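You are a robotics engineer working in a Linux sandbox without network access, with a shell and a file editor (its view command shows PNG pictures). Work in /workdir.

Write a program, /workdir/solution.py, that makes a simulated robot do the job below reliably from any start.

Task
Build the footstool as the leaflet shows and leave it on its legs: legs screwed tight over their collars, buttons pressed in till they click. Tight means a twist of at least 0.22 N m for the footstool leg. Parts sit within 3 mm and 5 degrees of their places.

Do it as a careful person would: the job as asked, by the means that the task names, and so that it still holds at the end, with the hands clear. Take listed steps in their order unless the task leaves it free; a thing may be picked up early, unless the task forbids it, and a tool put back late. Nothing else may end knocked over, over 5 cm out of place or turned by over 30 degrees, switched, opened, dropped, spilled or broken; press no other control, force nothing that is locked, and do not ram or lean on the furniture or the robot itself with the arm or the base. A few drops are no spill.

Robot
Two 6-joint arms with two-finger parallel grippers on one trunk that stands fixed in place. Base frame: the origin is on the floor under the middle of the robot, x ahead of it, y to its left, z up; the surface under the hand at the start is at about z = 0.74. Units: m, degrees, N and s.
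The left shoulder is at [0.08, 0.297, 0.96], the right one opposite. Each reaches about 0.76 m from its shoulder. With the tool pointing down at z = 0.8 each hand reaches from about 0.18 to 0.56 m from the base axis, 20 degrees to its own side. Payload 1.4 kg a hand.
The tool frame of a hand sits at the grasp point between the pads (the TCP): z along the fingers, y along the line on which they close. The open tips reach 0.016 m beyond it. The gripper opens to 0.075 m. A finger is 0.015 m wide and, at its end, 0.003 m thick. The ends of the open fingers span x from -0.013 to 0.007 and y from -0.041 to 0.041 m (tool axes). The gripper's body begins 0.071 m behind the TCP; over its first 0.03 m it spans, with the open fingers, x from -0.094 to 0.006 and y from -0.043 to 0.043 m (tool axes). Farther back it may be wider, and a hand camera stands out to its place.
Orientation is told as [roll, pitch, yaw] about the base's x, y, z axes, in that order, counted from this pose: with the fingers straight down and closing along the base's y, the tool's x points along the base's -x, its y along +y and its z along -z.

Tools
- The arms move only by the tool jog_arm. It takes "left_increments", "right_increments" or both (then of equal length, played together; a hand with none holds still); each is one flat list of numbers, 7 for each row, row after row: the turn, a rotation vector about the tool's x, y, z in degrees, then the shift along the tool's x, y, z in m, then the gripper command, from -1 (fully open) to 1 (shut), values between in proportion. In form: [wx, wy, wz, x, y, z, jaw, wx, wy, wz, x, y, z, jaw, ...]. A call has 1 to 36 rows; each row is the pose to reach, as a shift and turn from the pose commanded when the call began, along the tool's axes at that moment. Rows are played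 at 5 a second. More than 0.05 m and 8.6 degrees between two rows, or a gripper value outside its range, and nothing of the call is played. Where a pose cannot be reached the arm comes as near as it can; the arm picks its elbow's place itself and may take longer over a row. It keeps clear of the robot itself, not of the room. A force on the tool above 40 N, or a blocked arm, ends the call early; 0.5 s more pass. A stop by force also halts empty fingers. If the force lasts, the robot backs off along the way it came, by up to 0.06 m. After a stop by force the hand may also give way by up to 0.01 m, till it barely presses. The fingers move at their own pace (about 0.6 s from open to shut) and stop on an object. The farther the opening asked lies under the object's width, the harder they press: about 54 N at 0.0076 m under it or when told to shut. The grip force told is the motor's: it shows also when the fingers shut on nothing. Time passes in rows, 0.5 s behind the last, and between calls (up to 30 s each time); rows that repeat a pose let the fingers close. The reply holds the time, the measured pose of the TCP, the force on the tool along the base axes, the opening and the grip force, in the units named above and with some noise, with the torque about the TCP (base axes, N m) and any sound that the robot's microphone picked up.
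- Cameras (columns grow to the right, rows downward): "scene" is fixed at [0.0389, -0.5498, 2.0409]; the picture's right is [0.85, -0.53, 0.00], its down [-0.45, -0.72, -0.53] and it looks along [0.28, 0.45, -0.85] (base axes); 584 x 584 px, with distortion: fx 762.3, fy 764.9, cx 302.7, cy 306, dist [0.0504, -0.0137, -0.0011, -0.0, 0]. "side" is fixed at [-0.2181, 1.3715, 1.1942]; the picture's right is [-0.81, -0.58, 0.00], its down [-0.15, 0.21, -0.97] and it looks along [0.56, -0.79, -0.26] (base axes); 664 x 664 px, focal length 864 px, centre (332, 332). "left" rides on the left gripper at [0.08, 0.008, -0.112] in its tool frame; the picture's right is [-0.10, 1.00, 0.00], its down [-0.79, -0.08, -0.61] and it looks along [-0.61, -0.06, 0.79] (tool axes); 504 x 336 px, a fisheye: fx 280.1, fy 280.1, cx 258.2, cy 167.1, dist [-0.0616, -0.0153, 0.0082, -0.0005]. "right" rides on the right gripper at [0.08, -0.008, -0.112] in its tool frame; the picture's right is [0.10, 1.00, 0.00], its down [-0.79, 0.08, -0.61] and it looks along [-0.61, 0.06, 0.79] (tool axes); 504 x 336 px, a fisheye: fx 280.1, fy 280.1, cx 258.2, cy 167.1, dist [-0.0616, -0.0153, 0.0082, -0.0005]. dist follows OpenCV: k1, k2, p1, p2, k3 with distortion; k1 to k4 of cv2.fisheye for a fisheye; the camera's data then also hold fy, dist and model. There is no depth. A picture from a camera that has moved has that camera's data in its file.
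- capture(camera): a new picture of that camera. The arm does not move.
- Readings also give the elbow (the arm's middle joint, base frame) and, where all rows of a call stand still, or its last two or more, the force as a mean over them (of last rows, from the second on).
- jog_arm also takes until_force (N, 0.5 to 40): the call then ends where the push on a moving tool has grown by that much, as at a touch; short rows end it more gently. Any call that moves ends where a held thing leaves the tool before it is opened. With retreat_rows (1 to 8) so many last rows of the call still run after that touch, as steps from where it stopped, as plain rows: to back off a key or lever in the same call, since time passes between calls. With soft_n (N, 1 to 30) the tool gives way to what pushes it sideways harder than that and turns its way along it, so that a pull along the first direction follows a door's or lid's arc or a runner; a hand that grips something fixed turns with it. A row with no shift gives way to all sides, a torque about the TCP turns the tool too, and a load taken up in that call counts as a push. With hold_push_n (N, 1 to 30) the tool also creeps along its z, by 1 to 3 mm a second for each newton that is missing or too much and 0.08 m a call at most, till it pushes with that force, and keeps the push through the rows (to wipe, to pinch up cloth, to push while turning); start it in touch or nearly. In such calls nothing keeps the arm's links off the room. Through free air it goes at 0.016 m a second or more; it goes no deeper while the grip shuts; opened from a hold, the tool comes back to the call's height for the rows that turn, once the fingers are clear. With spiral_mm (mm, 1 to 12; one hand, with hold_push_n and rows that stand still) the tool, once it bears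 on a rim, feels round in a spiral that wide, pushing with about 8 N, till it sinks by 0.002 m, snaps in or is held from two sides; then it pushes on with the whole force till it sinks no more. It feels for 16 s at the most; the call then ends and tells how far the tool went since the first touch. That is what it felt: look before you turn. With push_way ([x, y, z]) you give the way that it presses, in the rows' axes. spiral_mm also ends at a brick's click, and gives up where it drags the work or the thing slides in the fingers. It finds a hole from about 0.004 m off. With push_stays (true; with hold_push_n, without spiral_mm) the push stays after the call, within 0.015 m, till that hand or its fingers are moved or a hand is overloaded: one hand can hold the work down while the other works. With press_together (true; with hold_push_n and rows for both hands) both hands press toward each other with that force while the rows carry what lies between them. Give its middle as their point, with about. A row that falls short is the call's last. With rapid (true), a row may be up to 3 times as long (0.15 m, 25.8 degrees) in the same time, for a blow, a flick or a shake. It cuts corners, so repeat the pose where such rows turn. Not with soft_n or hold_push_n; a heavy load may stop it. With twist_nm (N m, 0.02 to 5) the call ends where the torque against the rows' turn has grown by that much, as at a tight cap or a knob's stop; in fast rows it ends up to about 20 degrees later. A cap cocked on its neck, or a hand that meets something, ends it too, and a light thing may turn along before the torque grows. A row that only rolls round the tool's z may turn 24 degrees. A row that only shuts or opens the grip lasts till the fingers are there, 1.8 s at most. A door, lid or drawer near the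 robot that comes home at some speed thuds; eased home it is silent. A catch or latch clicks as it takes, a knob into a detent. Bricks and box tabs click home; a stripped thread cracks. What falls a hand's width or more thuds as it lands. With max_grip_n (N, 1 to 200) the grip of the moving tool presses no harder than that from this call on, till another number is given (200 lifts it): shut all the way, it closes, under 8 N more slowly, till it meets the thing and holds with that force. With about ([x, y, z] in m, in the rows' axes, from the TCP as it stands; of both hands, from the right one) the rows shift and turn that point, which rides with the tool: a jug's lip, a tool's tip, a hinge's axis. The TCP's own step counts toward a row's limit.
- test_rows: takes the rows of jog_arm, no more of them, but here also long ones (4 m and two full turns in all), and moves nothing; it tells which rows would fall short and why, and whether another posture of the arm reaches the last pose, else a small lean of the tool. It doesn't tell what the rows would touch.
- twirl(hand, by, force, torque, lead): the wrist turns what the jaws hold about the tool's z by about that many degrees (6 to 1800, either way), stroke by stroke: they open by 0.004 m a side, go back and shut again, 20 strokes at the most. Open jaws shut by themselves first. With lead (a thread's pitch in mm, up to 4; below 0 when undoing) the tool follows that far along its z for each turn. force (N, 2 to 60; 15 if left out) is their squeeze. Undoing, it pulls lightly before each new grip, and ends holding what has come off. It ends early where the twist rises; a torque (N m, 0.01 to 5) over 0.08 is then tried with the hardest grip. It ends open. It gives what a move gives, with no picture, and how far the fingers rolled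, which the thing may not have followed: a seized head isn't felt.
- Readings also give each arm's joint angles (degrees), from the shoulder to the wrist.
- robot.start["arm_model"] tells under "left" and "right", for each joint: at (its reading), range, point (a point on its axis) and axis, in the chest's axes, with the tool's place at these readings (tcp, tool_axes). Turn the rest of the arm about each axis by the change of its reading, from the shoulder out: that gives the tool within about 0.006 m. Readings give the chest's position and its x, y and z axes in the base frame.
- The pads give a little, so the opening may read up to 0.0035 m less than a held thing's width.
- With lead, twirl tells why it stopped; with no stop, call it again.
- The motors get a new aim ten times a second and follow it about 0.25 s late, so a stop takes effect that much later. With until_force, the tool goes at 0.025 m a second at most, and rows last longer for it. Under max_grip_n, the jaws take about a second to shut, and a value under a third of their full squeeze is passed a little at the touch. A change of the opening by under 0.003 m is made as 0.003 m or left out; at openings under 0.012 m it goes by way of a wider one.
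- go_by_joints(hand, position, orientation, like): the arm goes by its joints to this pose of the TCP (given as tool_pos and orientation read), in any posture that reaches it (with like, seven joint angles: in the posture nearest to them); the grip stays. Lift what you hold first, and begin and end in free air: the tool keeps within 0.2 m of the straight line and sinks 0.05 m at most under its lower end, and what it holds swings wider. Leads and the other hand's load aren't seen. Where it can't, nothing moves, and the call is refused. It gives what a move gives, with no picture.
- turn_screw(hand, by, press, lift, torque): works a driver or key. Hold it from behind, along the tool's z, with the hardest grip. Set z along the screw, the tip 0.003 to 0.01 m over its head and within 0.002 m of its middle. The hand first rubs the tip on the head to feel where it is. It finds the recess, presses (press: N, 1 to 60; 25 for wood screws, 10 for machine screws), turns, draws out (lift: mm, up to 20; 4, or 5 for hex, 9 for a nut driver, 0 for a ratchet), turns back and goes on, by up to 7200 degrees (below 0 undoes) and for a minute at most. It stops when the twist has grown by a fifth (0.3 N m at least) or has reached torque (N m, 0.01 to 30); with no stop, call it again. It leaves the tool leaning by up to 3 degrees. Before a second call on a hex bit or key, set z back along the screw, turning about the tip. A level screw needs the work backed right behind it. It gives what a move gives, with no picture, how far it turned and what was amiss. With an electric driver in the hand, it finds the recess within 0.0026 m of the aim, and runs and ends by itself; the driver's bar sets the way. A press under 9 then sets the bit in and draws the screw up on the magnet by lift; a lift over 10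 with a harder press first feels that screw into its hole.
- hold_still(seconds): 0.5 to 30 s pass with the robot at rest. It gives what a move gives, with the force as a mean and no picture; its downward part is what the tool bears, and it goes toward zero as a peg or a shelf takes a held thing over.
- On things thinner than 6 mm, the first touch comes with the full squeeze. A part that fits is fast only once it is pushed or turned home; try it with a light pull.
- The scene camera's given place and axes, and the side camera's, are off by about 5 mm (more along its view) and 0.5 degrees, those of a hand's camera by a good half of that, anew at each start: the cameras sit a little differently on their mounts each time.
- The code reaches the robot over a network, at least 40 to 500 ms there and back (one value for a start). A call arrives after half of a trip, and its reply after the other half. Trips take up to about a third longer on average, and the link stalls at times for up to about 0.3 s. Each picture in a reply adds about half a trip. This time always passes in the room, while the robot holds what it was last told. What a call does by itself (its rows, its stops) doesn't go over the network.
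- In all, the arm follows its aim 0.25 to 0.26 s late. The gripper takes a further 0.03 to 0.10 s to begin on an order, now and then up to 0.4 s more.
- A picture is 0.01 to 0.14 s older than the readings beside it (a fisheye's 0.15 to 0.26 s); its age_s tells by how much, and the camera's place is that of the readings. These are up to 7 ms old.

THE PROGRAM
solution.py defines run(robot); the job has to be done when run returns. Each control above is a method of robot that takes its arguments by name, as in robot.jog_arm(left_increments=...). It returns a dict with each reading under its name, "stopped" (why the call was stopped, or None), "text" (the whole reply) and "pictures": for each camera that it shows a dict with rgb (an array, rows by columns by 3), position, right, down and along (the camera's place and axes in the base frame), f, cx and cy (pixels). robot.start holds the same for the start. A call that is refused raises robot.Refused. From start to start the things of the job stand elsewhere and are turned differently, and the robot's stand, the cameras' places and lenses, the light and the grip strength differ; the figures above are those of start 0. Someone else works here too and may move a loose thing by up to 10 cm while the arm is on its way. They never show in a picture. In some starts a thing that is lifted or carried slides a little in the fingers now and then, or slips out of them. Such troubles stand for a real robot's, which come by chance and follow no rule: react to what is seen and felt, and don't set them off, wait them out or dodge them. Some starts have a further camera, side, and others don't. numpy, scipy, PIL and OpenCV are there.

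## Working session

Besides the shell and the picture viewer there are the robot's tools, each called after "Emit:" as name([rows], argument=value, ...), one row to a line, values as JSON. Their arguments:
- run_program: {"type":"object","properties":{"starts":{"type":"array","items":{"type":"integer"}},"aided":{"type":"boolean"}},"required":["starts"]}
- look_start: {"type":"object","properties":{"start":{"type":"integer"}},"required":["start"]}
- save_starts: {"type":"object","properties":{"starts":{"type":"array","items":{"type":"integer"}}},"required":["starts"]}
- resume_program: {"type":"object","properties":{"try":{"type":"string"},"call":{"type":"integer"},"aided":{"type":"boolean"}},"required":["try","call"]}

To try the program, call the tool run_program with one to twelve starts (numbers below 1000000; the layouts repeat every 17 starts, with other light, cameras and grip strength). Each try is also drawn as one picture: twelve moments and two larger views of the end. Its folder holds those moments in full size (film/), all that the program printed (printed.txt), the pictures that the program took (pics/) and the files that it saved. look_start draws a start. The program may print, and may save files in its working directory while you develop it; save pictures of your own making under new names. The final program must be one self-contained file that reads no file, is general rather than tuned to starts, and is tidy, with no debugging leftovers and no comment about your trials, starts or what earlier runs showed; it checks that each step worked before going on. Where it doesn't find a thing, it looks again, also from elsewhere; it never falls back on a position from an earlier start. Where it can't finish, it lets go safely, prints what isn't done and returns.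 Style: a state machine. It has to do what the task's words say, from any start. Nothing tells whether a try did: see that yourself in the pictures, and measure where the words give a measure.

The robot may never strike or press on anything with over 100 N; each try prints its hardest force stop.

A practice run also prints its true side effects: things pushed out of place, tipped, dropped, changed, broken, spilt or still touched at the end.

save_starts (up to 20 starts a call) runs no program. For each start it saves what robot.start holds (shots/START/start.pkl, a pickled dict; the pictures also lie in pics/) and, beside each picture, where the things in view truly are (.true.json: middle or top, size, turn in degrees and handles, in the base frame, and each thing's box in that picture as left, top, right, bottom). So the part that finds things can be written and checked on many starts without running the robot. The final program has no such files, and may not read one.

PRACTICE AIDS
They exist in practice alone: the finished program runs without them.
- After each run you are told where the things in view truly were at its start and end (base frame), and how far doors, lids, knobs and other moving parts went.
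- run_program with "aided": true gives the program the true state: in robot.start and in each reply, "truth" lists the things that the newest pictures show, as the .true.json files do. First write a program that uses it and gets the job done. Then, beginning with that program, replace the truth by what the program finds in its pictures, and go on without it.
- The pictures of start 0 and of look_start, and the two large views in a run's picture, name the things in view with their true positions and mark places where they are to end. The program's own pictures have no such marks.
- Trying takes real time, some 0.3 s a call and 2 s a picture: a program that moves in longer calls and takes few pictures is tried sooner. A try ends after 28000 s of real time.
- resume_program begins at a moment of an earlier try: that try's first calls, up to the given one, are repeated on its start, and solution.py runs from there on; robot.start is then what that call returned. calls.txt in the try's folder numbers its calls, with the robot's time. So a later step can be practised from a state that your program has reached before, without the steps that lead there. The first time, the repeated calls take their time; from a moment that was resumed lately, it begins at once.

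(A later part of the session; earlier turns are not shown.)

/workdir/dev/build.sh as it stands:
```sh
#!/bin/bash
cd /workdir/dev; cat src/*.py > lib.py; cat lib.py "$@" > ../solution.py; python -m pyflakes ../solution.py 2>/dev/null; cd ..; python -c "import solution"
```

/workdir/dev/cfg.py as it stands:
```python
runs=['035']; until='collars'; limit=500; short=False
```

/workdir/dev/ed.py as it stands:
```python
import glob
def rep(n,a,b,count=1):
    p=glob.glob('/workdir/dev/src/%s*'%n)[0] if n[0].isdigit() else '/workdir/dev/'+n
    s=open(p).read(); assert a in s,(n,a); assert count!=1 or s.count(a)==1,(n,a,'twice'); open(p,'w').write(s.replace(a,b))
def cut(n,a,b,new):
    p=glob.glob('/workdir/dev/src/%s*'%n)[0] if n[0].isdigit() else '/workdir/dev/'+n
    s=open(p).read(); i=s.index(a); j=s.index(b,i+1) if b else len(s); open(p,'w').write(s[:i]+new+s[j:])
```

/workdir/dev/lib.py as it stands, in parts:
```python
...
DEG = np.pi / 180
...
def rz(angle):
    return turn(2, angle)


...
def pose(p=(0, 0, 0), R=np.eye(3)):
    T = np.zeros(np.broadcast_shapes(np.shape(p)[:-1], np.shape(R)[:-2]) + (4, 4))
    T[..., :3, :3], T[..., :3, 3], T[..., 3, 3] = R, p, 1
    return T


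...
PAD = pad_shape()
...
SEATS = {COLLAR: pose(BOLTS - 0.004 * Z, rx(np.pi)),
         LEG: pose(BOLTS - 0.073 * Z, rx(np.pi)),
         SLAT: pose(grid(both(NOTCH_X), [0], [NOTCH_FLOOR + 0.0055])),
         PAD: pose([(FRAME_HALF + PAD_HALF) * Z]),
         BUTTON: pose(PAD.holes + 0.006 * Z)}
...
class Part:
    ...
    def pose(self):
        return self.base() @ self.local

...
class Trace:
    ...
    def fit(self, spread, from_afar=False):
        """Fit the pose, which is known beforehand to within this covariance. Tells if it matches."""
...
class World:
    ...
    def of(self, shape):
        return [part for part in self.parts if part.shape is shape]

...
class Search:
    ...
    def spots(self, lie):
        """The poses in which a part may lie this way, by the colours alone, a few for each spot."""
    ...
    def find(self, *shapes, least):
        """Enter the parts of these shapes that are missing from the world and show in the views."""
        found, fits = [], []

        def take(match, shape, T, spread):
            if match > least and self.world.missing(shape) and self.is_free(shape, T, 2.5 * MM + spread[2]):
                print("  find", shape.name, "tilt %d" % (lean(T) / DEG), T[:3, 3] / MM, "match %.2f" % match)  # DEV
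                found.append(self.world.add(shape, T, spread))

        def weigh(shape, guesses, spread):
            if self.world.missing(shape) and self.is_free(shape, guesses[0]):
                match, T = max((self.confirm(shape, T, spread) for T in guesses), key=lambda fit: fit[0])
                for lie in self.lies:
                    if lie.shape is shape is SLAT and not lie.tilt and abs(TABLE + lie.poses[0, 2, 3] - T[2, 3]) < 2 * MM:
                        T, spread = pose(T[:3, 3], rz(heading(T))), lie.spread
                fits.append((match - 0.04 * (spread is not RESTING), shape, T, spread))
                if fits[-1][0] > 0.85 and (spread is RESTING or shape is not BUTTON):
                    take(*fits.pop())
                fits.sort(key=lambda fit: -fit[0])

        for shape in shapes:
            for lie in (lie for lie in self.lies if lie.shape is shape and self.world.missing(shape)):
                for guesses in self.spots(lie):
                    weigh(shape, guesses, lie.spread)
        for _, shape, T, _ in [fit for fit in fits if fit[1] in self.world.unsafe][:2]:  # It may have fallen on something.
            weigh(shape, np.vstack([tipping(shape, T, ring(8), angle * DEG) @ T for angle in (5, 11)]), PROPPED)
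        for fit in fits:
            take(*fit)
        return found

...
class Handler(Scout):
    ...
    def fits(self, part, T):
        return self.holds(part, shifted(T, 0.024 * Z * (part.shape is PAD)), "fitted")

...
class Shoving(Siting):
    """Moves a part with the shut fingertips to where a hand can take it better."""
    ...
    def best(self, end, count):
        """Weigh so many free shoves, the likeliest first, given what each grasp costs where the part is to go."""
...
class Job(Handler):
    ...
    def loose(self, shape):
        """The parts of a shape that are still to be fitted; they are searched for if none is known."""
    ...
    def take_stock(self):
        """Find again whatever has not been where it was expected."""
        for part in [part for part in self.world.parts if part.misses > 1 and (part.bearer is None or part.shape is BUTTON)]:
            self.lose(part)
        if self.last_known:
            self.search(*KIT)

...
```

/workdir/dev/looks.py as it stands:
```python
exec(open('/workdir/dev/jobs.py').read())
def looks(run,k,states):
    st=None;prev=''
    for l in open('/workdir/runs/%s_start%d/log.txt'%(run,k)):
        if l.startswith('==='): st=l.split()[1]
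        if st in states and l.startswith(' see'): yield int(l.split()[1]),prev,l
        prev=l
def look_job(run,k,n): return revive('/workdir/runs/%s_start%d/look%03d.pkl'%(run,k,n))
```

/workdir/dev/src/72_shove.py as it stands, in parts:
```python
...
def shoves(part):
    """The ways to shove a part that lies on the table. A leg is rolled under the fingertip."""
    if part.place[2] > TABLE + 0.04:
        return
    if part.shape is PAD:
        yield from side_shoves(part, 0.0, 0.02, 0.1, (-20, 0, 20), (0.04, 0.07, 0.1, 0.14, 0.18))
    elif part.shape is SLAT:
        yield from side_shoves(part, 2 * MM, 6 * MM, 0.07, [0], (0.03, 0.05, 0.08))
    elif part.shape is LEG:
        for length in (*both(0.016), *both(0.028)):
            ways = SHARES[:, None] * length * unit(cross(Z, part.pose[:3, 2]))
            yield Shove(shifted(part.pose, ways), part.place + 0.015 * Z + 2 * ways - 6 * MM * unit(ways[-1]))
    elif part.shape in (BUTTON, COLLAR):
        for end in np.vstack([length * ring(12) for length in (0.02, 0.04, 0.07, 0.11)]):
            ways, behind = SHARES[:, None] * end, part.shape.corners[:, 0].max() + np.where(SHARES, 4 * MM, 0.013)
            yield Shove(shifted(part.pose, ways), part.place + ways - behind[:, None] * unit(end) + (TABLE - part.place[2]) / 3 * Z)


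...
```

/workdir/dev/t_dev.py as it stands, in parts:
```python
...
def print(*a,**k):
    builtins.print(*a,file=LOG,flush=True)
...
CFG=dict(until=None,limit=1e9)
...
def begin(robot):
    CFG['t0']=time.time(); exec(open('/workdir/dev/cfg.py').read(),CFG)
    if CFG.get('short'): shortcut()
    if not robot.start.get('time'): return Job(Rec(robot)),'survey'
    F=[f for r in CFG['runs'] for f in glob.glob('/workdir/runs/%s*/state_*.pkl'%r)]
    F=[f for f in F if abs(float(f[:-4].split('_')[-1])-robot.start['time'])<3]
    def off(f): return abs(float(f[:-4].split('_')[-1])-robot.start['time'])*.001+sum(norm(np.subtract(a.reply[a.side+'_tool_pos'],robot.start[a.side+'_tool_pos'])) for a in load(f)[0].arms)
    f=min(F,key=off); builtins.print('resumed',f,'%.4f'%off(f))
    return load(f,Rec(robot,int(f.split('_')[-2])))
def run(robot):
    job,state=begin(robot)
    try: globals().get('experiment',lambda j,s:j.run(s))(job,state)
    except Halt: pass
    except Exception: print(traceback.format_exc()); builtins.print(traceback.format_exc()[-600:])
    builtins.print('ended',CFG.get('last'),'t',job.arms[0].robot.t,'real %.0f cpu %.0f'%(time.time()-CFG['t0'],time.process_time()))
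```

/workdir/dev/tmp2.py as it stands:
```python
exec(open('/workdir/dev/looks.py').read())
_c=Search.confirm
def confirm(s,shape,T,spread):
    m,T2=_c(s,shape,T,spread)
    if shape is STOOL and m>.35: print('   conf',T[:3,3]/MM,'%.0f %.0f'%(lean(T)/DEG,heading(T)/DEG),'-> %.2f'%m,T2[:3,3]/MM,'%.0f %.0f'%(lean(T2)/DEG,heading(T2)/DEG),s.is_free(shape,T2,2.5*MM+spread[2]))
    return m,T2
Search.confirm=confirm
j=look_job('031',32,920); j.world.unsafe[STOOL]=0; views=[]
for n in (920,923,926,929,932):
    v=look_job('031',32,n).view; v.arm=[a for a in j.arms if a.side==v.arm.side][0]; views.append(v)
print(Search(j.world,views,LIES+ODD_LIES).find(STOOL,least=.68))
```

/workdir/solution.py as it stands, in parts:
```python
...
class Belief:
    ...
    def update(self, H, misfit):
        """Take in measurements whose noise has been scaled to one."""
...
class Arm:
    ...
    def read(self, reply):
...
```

```bash
cd /workdir/dev; ls ../runs/031_start32/film; python - <<'E'
import cv2,glob,numpy as np
F=sorted(glob.glob('/workdir/runs/031_start32/film/*'))
ims=[cv2.resize(cv2.imread(f),(440,330)) for f in (F[4],F[5],F[-1])]
cv2.imwrite('/workdir/view/a.png',np.hstack(ims))
E
```

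```text
00_0s.png
01_78s.png
02_178s.png
03_348s.png
04_664s.png
05_912s.png
06_1248s.png
07_1745s.png
08_2437s.png
09_2847s.png
10_3351s.png
11_3756s.png
```

```bash
cd /workdir/dev; python - <<'E'
import cv2,glob,numpy as np
F=sorted(glob.glob('/workdir/runs/031_start32/film/*'))
ims=[cv2.resize(cv2.imread(f),(560,420)) for f in (F[7],F[-1])]
cv2.imwrite('/workdir/view/a.png',np.hstack(ims))
E
```

```text
(no output)
```

View /workdir/view/a.png

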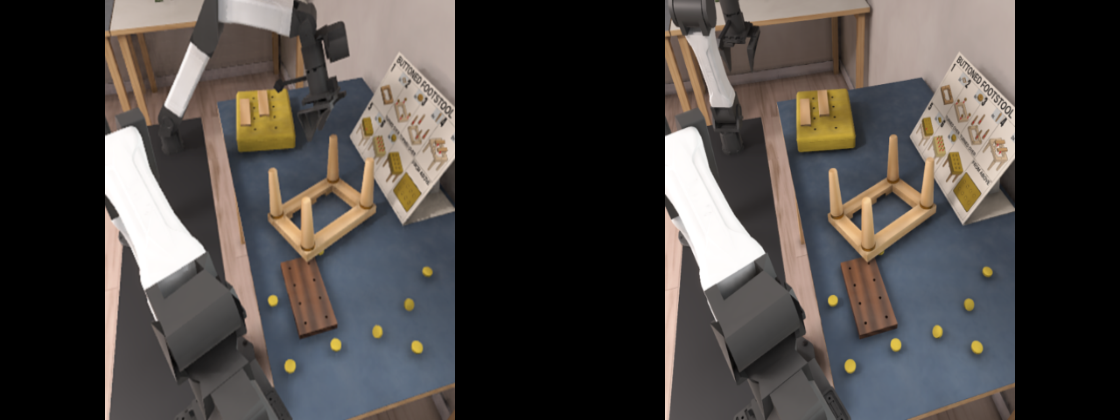

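```bash
cd /workdir/dev; sed -i 's/if shape is STOOL and m>.35/if shape is STOOL and (lean(T)>3.1 or m>.6)/' tmp2.py; python - <<'E'
from ed import *
rep('35','''                for guesses in self.spots(lie):
                    weigh(shape, guesses, lie.spread)
        for _, shape, T, _ in [fit for fit in fits if fit[1] in self.world.unsafe][:2]:  # It may have fallen on something.
            weigh(''','''                spots = list(self.spots(lie))
                likeliest += [(shape, guesses[0]) for guesses in spots[:1]]
                for guesses in spots:
                    weigh(shape, guesses, lie.spread)
        for shape, T in [fit[1:3] for fit in fits[:1]] + likeliest:
            if shape in self.world.unsafe:  # It may have fallen on something.
                weigh(''')
rep('35','found, fits = [], []','found, fits, likeliest = [], [], []')
E
bash build.sh t_dev.py; time python tmp2.py
```

```text
   conf [479.   18.  752.5] 180 -160 -> 0.20 [487.68  20.04 752.99] 179 -159 True
   conf [477.49  17.37 765.02] 175 -160 -> 0.90 [486.73  16.28 764.02] 173 -158 True
   conf [478.34  16.4  767.12] 175 -160 -> 0.90 [486.69  16.25 764.05] 173 -159 True
   conf [479.57  16.62 761.69] 175 -160 -> 0.90 [486.7   16.27 764.02] 173 -159 True
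   conf [480.61  17.33 767.34] 175 -160 -> 0.90 [486.7   16.27 764.05] 173 -159 True
   conf [480.51  18.63 765.02] 175 -160 -> 0.91 [486.73  16.28 764.03] 173 -158 True
   conf [479.66  19.6  767.12] 175 -160 -> 0.92 [486.72  16.28 764.04] 173 -158 True
   conf [478.43  19.38 761.69] 175 -160 -> 0.92 [486.72  16.29 764.01] 173 -158 True
   conf [477.39  18.67 767.34] 175 -160 -> 0.91 [486.63  16.2  764.15] 173 -158 True
   conf [483.65  19.93 779.79] 169 -160 -> 0.77 [486.68  16.43 764.23] 173 -158 True
   conf [481.1   23.06 784.39] 169 -161 -> 0.81 [486.66  16.46 764.23] 173 -158 True
   conf [477.34  22.   772.5 ] 169 -160 -> 0.91 [486.71  16.28 764.08] 173 -158 True
   conf [473.9   20.11 784.86] 169 -159 -> 0.66 [487.38  16.09 764.75] 173 -158 True
  find stool tilt 173 [486.72  16.29 764.01] match 0.88
[stool at [0.487, 0.016, 0.764]]
real	0m13.574s
user	0m12.146s
sys	0m1.424s
```

```bash
cd /workdir/dev; echo "runs=['038']; until=None; limit=4700; short=False" > cfg.py; bash build.sh t_dev.py; python - <<'E'
s=open('/workdir/solution.py').read()
s=s.replace("exec(open('/workdir/dev/cfg.py').read(),CFG)","CFG.update(until=None,limit=4700)")
open('/workdir/solution.py','w').write(s)
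E
rm -rf src_038; cp -r src src_038; cat > final.sh <<'E'
#!/bin/bash
cd /workdir/dev; cat src/*.py | grep -v '# DEV$' > ${1:-../solution.py}; python -m pyflakes ${1:-../solution.py}; wc -l ${1:-../solution.py}
E
bash final.sh /tmp/final.py; grep -n "before" /tmp/final.py | head -20; UNTIL=legs timeout 60 python fake.py 2 7; tail -qn1 /tmp/dry2.txt /tmp/dry7.txt
```

```text
3505 /tmp/final.py
1005:        before, here, after = strength[:, :-2], strength[:, 1:-1], strength[:, 2:]
1010:        clear = clear * (here >= before) * (here > after) * self.view.free(spots[:, 2:-3], 1)
1012:        between = (after - before)[best] / (2 * here - before - after + 1e-6)[best].clip(1e-6) / 4
1040:        """Fit the pose, which is known beforehand to within this covariance. Tells if it matches."""
1930:            before = dijkstra(lengths, indices=0, return_predecessors=True)[1]
1933:                way.insert(0, before[way[0]])
2123:    """Poses of a hand in a part's frame: before it shuts, once it is shut, and where it comes from and goes back to.
2469:        arm.move, arm.heard, before = move, [], part.pose
2471:            self.homes[part.shape] = before
2477:                world.put(part, None, before, RESTING)
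2478:                if part.shape is BUTTON and lean(before) > 20 * DEG:  # It may lie another way up.
== end cpu 6 t 355
== end cpu 7 t 368
python3.13: No module named pyflakes
```

```bash
cd /workdir/dev; cat > x_shove.py <<'E'
def experiment(job,state):
    pad=job.world.of(PAD)[0]
    for h in (0,100):
        goal=pose([.47,.1,.8905],rz(h*DEG))@SEATS[PAD][0]
        s=Shoving(job,pad); sh=s.best(job.fits(pad,goal),30)
        try:
            if sh.cost<np.inf: s.run(sh)
        except Trouble as t: print('trouble',t)
E
echo "runs=['035']; until=None; limit=500; short=False" > cfg.py; bash build.sh t_dev.py x_shove.py
```

```text
(no output)
```

Emit:
resume_program(try="035_start81", call=79, aided=true)

```text
start 81: the program ran to its end; ended at 153 s after 6 calls; force stops 0; side effects: none; picture: runs/038_start81/film.png
truly, at the start (base frame, m): footstool frame middle [0.392, 0.124, 0.762], turned -172.0 degrees; leg collar middle [0.561, -0.112, 0.744], turned -125.0 degrees; leg collar middle [0.445, -0.132, 0.744], turned 86.0 degrees; leg collar middle [0.443, -0.377, 0.744], turned -114.0 degrees; leg collar middle [0.43, -0.287, 0.744], turned 134.0 degrees; footstool slat middle [0.2, 0.263, 0.746], turned 0.0 degrees; footstool slat middle [0.18, -0.002, 0.746], turned 5.0 degrees; footstool pad middle [0.393, 0.492, 0.767], turned -79.0 degrees; footstool leg middle [0.439, -0.061, 0.805], turned -133.0 degrees; footstool leg middle [0.539, -0.044, 0.805], turned -85.0 degrees; footstool leg middle [0.485, -0.197, 0.805], turned -50.0 degrees; footstool leg middle [0.252, -0.382, 0.805], turned -57.0 degrees; footstool button middle [0.366, -0.24, 0.751], turned 74.0 degrees; footstool button middle [0.359, -0.052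, 0.751], turned -127.0 degrees; footstool button middle [0.363, -0.155, 0.751], turned -53.0 degrees; footstool button middle [0.182, -0.126, 0.751], turned -39.0 degrees
truly, at the end (base frame, m): footstool frame middle [0.392, 0.124, 0.762], turned -172.0 degrees; leg collar middle [0.561, -0.112, 0.744], turned -125.0 degrees; leg collar middle [0.445, -0.132, 0.744], turned 86.0 degrees; leg collar middle [0.443, -0.377, 0.744], turned -114.0 degrees; leg collar middle [0.43, -0.287, 0.744], turned 134.0 degrees; footstool slat middle [0.2, 0.263, 0.746], turned 0.0 degrees; footstool slat middle [0.18, -0.002, 0.746], turned 5.0 degrees; footstool pad middle [0.315, 0.517, 0.767], turned -79.0 degrees; footstool leg middle [0.439, -0.061, 0.805], turned -133.0 degrees; footstool leg middle [0.539, -0.044, 0.805], turned -85.0 degrees; footstool leg middle [0.485, -0.197, 0.805], turned -50.0 degrees; footstool leg middle [0.252, -0.382, 0.805], turned -57.0 degrees; footstool button middle [0.366, -0.24, 0.751], turned 74.0 degrees; footstool button middle [0.364, -0.376, 0.748], turned -140.0 degrees; footstool button middle [0.363, -0.155, 0.751], turned -53.0 degrees; footstool button middle [0.182, -0.126, 0.751], turned -39.0 degrees
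resumed /workdir/runs/035_start81/state_79_136.1.pkl 0.0020
ended None t 153.1 real 31 cpu 10
```

```bash
cd /workdir/dev; cut -c1-200 ../runs/038_start81/log.txt
```

```text
shove pad at [0.391, 0.491, 0.773] left cost 5.6 pitch 0 [-13.82  40.89  -0.01  -0.05  -0.02 -24.36] [0.37 0.32 0.77]
 see 83 l [-0.91  0.09  0.25] !pad:0.00/-1
 see 85 l [-0.07  0.05  0.02] !pad:0.00/-1
lost sight of the pad at [0.391, 0.491, 0.773]
trouble the pad at [0.391, 0.491, 0.773] is not where it should be
```

```bash
cd /workdir/dev; cat > x_shove.py <<'E'
def experiment(job,state):
    for h in (0,0,100):
        job.take_stock(); pad=job.loose(PAD)[0]
        goal=pose([.47,.1,.8905],rz(h*DEG))@SEATS[PAD][0]
        s=Shoving(job,pad); sh=s.best(job.fits(pad,goal),30)
        try:
            if sh.cost<np.inf: s.run(sh)
        except Trouble as t: print('trouble',t)
E
bash build.sh t_dev.py x_shove.py
```

```text
(no output)
```

Emit:
resume_program(try="035_start81", call=79, aided=true)

```text
start 81: the program ran to its end; ended at 234 s after 50 calls; force stops 0; side effects: none; picture: runs/039_start81/film.png
truly, at the start (base frame, m): footstool frame middle [0.392, 0.124, 0.762], turned -172.0 degrees; leg collar middle [0.561, -0.112, 0.744], turned -125.0 degrees; leg collar middle [0.445, -0.132, 0.744], turned 86.0 degrees; leg collar middle [0.443, -0.377, 0.744], turned -114.0 degrees; leg collar middle [0.43, -0.287, 0.744], turned 134.0 degrees; footstool slat middle [0.2, 0.263, 0.746], turned 0.0 degrees; footstool slat middle [0.18, -0.002, 0.746], turned 5.0 degrees; footstool pad middle [0.393, 0.492, 0.767], turned -79.0 degrees; footstool leg middle [0.439, -0.061, 0.805], turned -133.0 degrees; footstool leg middle [0.539, -0.044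, 0.805], turned -85.0 degrees; footstool leg middle [0.485, -0.197, 0.805], turned -50.0 degrees; footstool leg middle [0.252, -0.382, 0.805], turned -57.0 degrees; footstool button middle [0.366, -0.24, 0.751], turned 74.0 degrees; footstool button middle [0.359, -0.052, 0.751], turned -127.0 degrees; footstool button middle [0.363, -0.155, 0.751], turned -53.0 degrees; footstool button middle [0.182, -0.126, 0.751], turned -39.0 degrees
truly, at the end (base frame, m): footstool frame middle [0.392, 0.124, 0.762], turned -172.0 degrees; leg collar middle [0.561, -0.112, 0.744], turned -125.0 degrees; leg collar middle [0.445, -0.132, 0.744], turned 86.0 degrees; leg collar middle [0.443, -0.377, 0.744], turned -114.0 degrees; leg collar middle [0.43, -0.287, 0.744], turned 134.0 degrees; footstool slat middle [0.2, 0.263, 0.746], turned 0.0 degrees; footstool slat middle [0.18, -0.002, 0.746], turned 5.0 degrees; footstool pad middle [0.402, 0.529, 0.767], turned -44.0 degrees; footstool leg middle [0.439, -0.061, 0.805], turned -133.0 degrees; footstool leg middle [0.539, -0.044, 0.805], turned -85.0 degrees; footstool leg middle [0.485, -0.197, 0.805], turned -50.0 degrees; footstool leg middle [0.252, -0.382, 0.805], turned -57.0 degrees; footstool button middle [0.366, -0.24, 0.751], turned 74.0 degrees; footstool button middle [0.364, -0.376, 0.748], turned -140.0 degrees; footstool button middle [0.363, -0.155, 0.751], turned -53.0 degrees; footstool button middle [0.182, -0.126, 0.751], turned -39.0 degrees
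resumed /workdir/runs/035_start81/state_79_136.1.pkl 0.0020
ended None t 233.2 real 142 cpu 19
```

```bash
cd /workdir/dev; cut -c1-160 ../runs/039_start81/log.txt
```

```text
shove pad at [0.391, 0.491, 0.773] left cost 5.6 pitch 0 [-13.82  40.89  -0.01  -0.05  -0.02 -24.36] [0.37 0.32 0.77]
 see 83 l [-1.01  0.2   0.3 ] !pad:0.00/-1
 see 85 l [-0.01  0.05  0.02] !pad:0.00/-1
lost sight of the pad at [0.391, 0.491, 0.773]
trouble the pad at [0.391, 0.491, 0.773] is not where it should be
 see 88 l [0.56 0.46 0.33] 
 see 91 l [-0.17 -0.15 -0.1 ] 
  find pad tilt 0 [313.56 515.63 772.52] match 0.93
shove pad at [0.314, 0.516, 0.773] left cost 5.4 pitch 0 [ 29.65  12.09  -0.     0.    -0.01 -18.6 ] [0.17 0.56 0.77]
 see 94 l [-0.24 -0.29  0.2 ] 
  shoving [-0.09  1.18  0.34] [ 0.3 -0.3  0.9]
  shoving [-2.64 -7.07 -2.58] [-3.2 -3.7  1.1]
  shoving [-4.22 -9.27 -2.98] [-3.8 -4.1  3.2]
  shoving [ -4.11 -11.82  -3.56] [-3.4 -4.   2.6]
  shoving [ -7.03 -16.83  -3.58] [-2.9 -3.7  1.3]
  shoving [ -7.8  -19.65  -3.94] [-3.7 -3.9  1.2]
  shoving [ -9.99 -20.83  -4.69] [-3.3 -2.8 -0.1]
 see 108 l [-0.07  0.03 -0.1 ] 
 see 110 l [-0.01 -0.01 -0.01] 
shoved [ 4.52 -6.86  0.06  0.15 -0.12 -3.08]
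shove pad at [0.348, 0.522, 0.773] left cost 16.3 pitch 20 [79.84 -8.78  0.16 -0.11 -0.1  47.84] [0.21 0.48 0.77]
 see 113 l [ 0.17 -0.11 -0.03] 
  shoving [-0.25 -1.15 -0.18] [-0.2  0.8  1.1]
  shoving [-1.41  4.7  -3.22] [ 0.3  2.9 -0.9]
  shoving [-0.04  4.65 -5.94] [-0.9  4.   1.8]
  shoving [ 1.71  1.73 -8.06] [-5.8  0.6  6.4]
  shoving [ -4.01   3.16 -11.41] [-6.5  1.3  6.7]
  shoving [ -4.13   1.86 -11.12] [-6.7 -1.3  6.4]
  shoving [ -3.22   0.88 -13.09] [-7.  -1.9  5.5]
 see 127 l [0.7  0.22 0.05] 
 see 129 l [-0.06  0.02 -0.04] 
shoved [-26.97  13.37   0.37  -0.5    0.4    8.87]
```

```bash
cd /workdir/dev; sed -i 's/side_shoves(part, 0.0, 0.02, 0.1/side_shoves(part, -0.008, 0.02, 0.1/' src/72_shove.py; echo "runs=['040']; until=None; limit=4600; short=False" > cfg.py; bash build.sh t_dev.py; python - <<'E'
s=open('/workdir/solution.py').read()
s=s.replace("exec(open('/workdir/dev/cfg.py').read(),CFG)","CFG.update(until=None,limit=4600)")
open('/workdir/solution.py','w').write(s)
E
rm -rf src_038; cp -r src src_040; df -h /workdir | tail -1
```

```text
/dev/vda        252G   20G   62G  24% /
```

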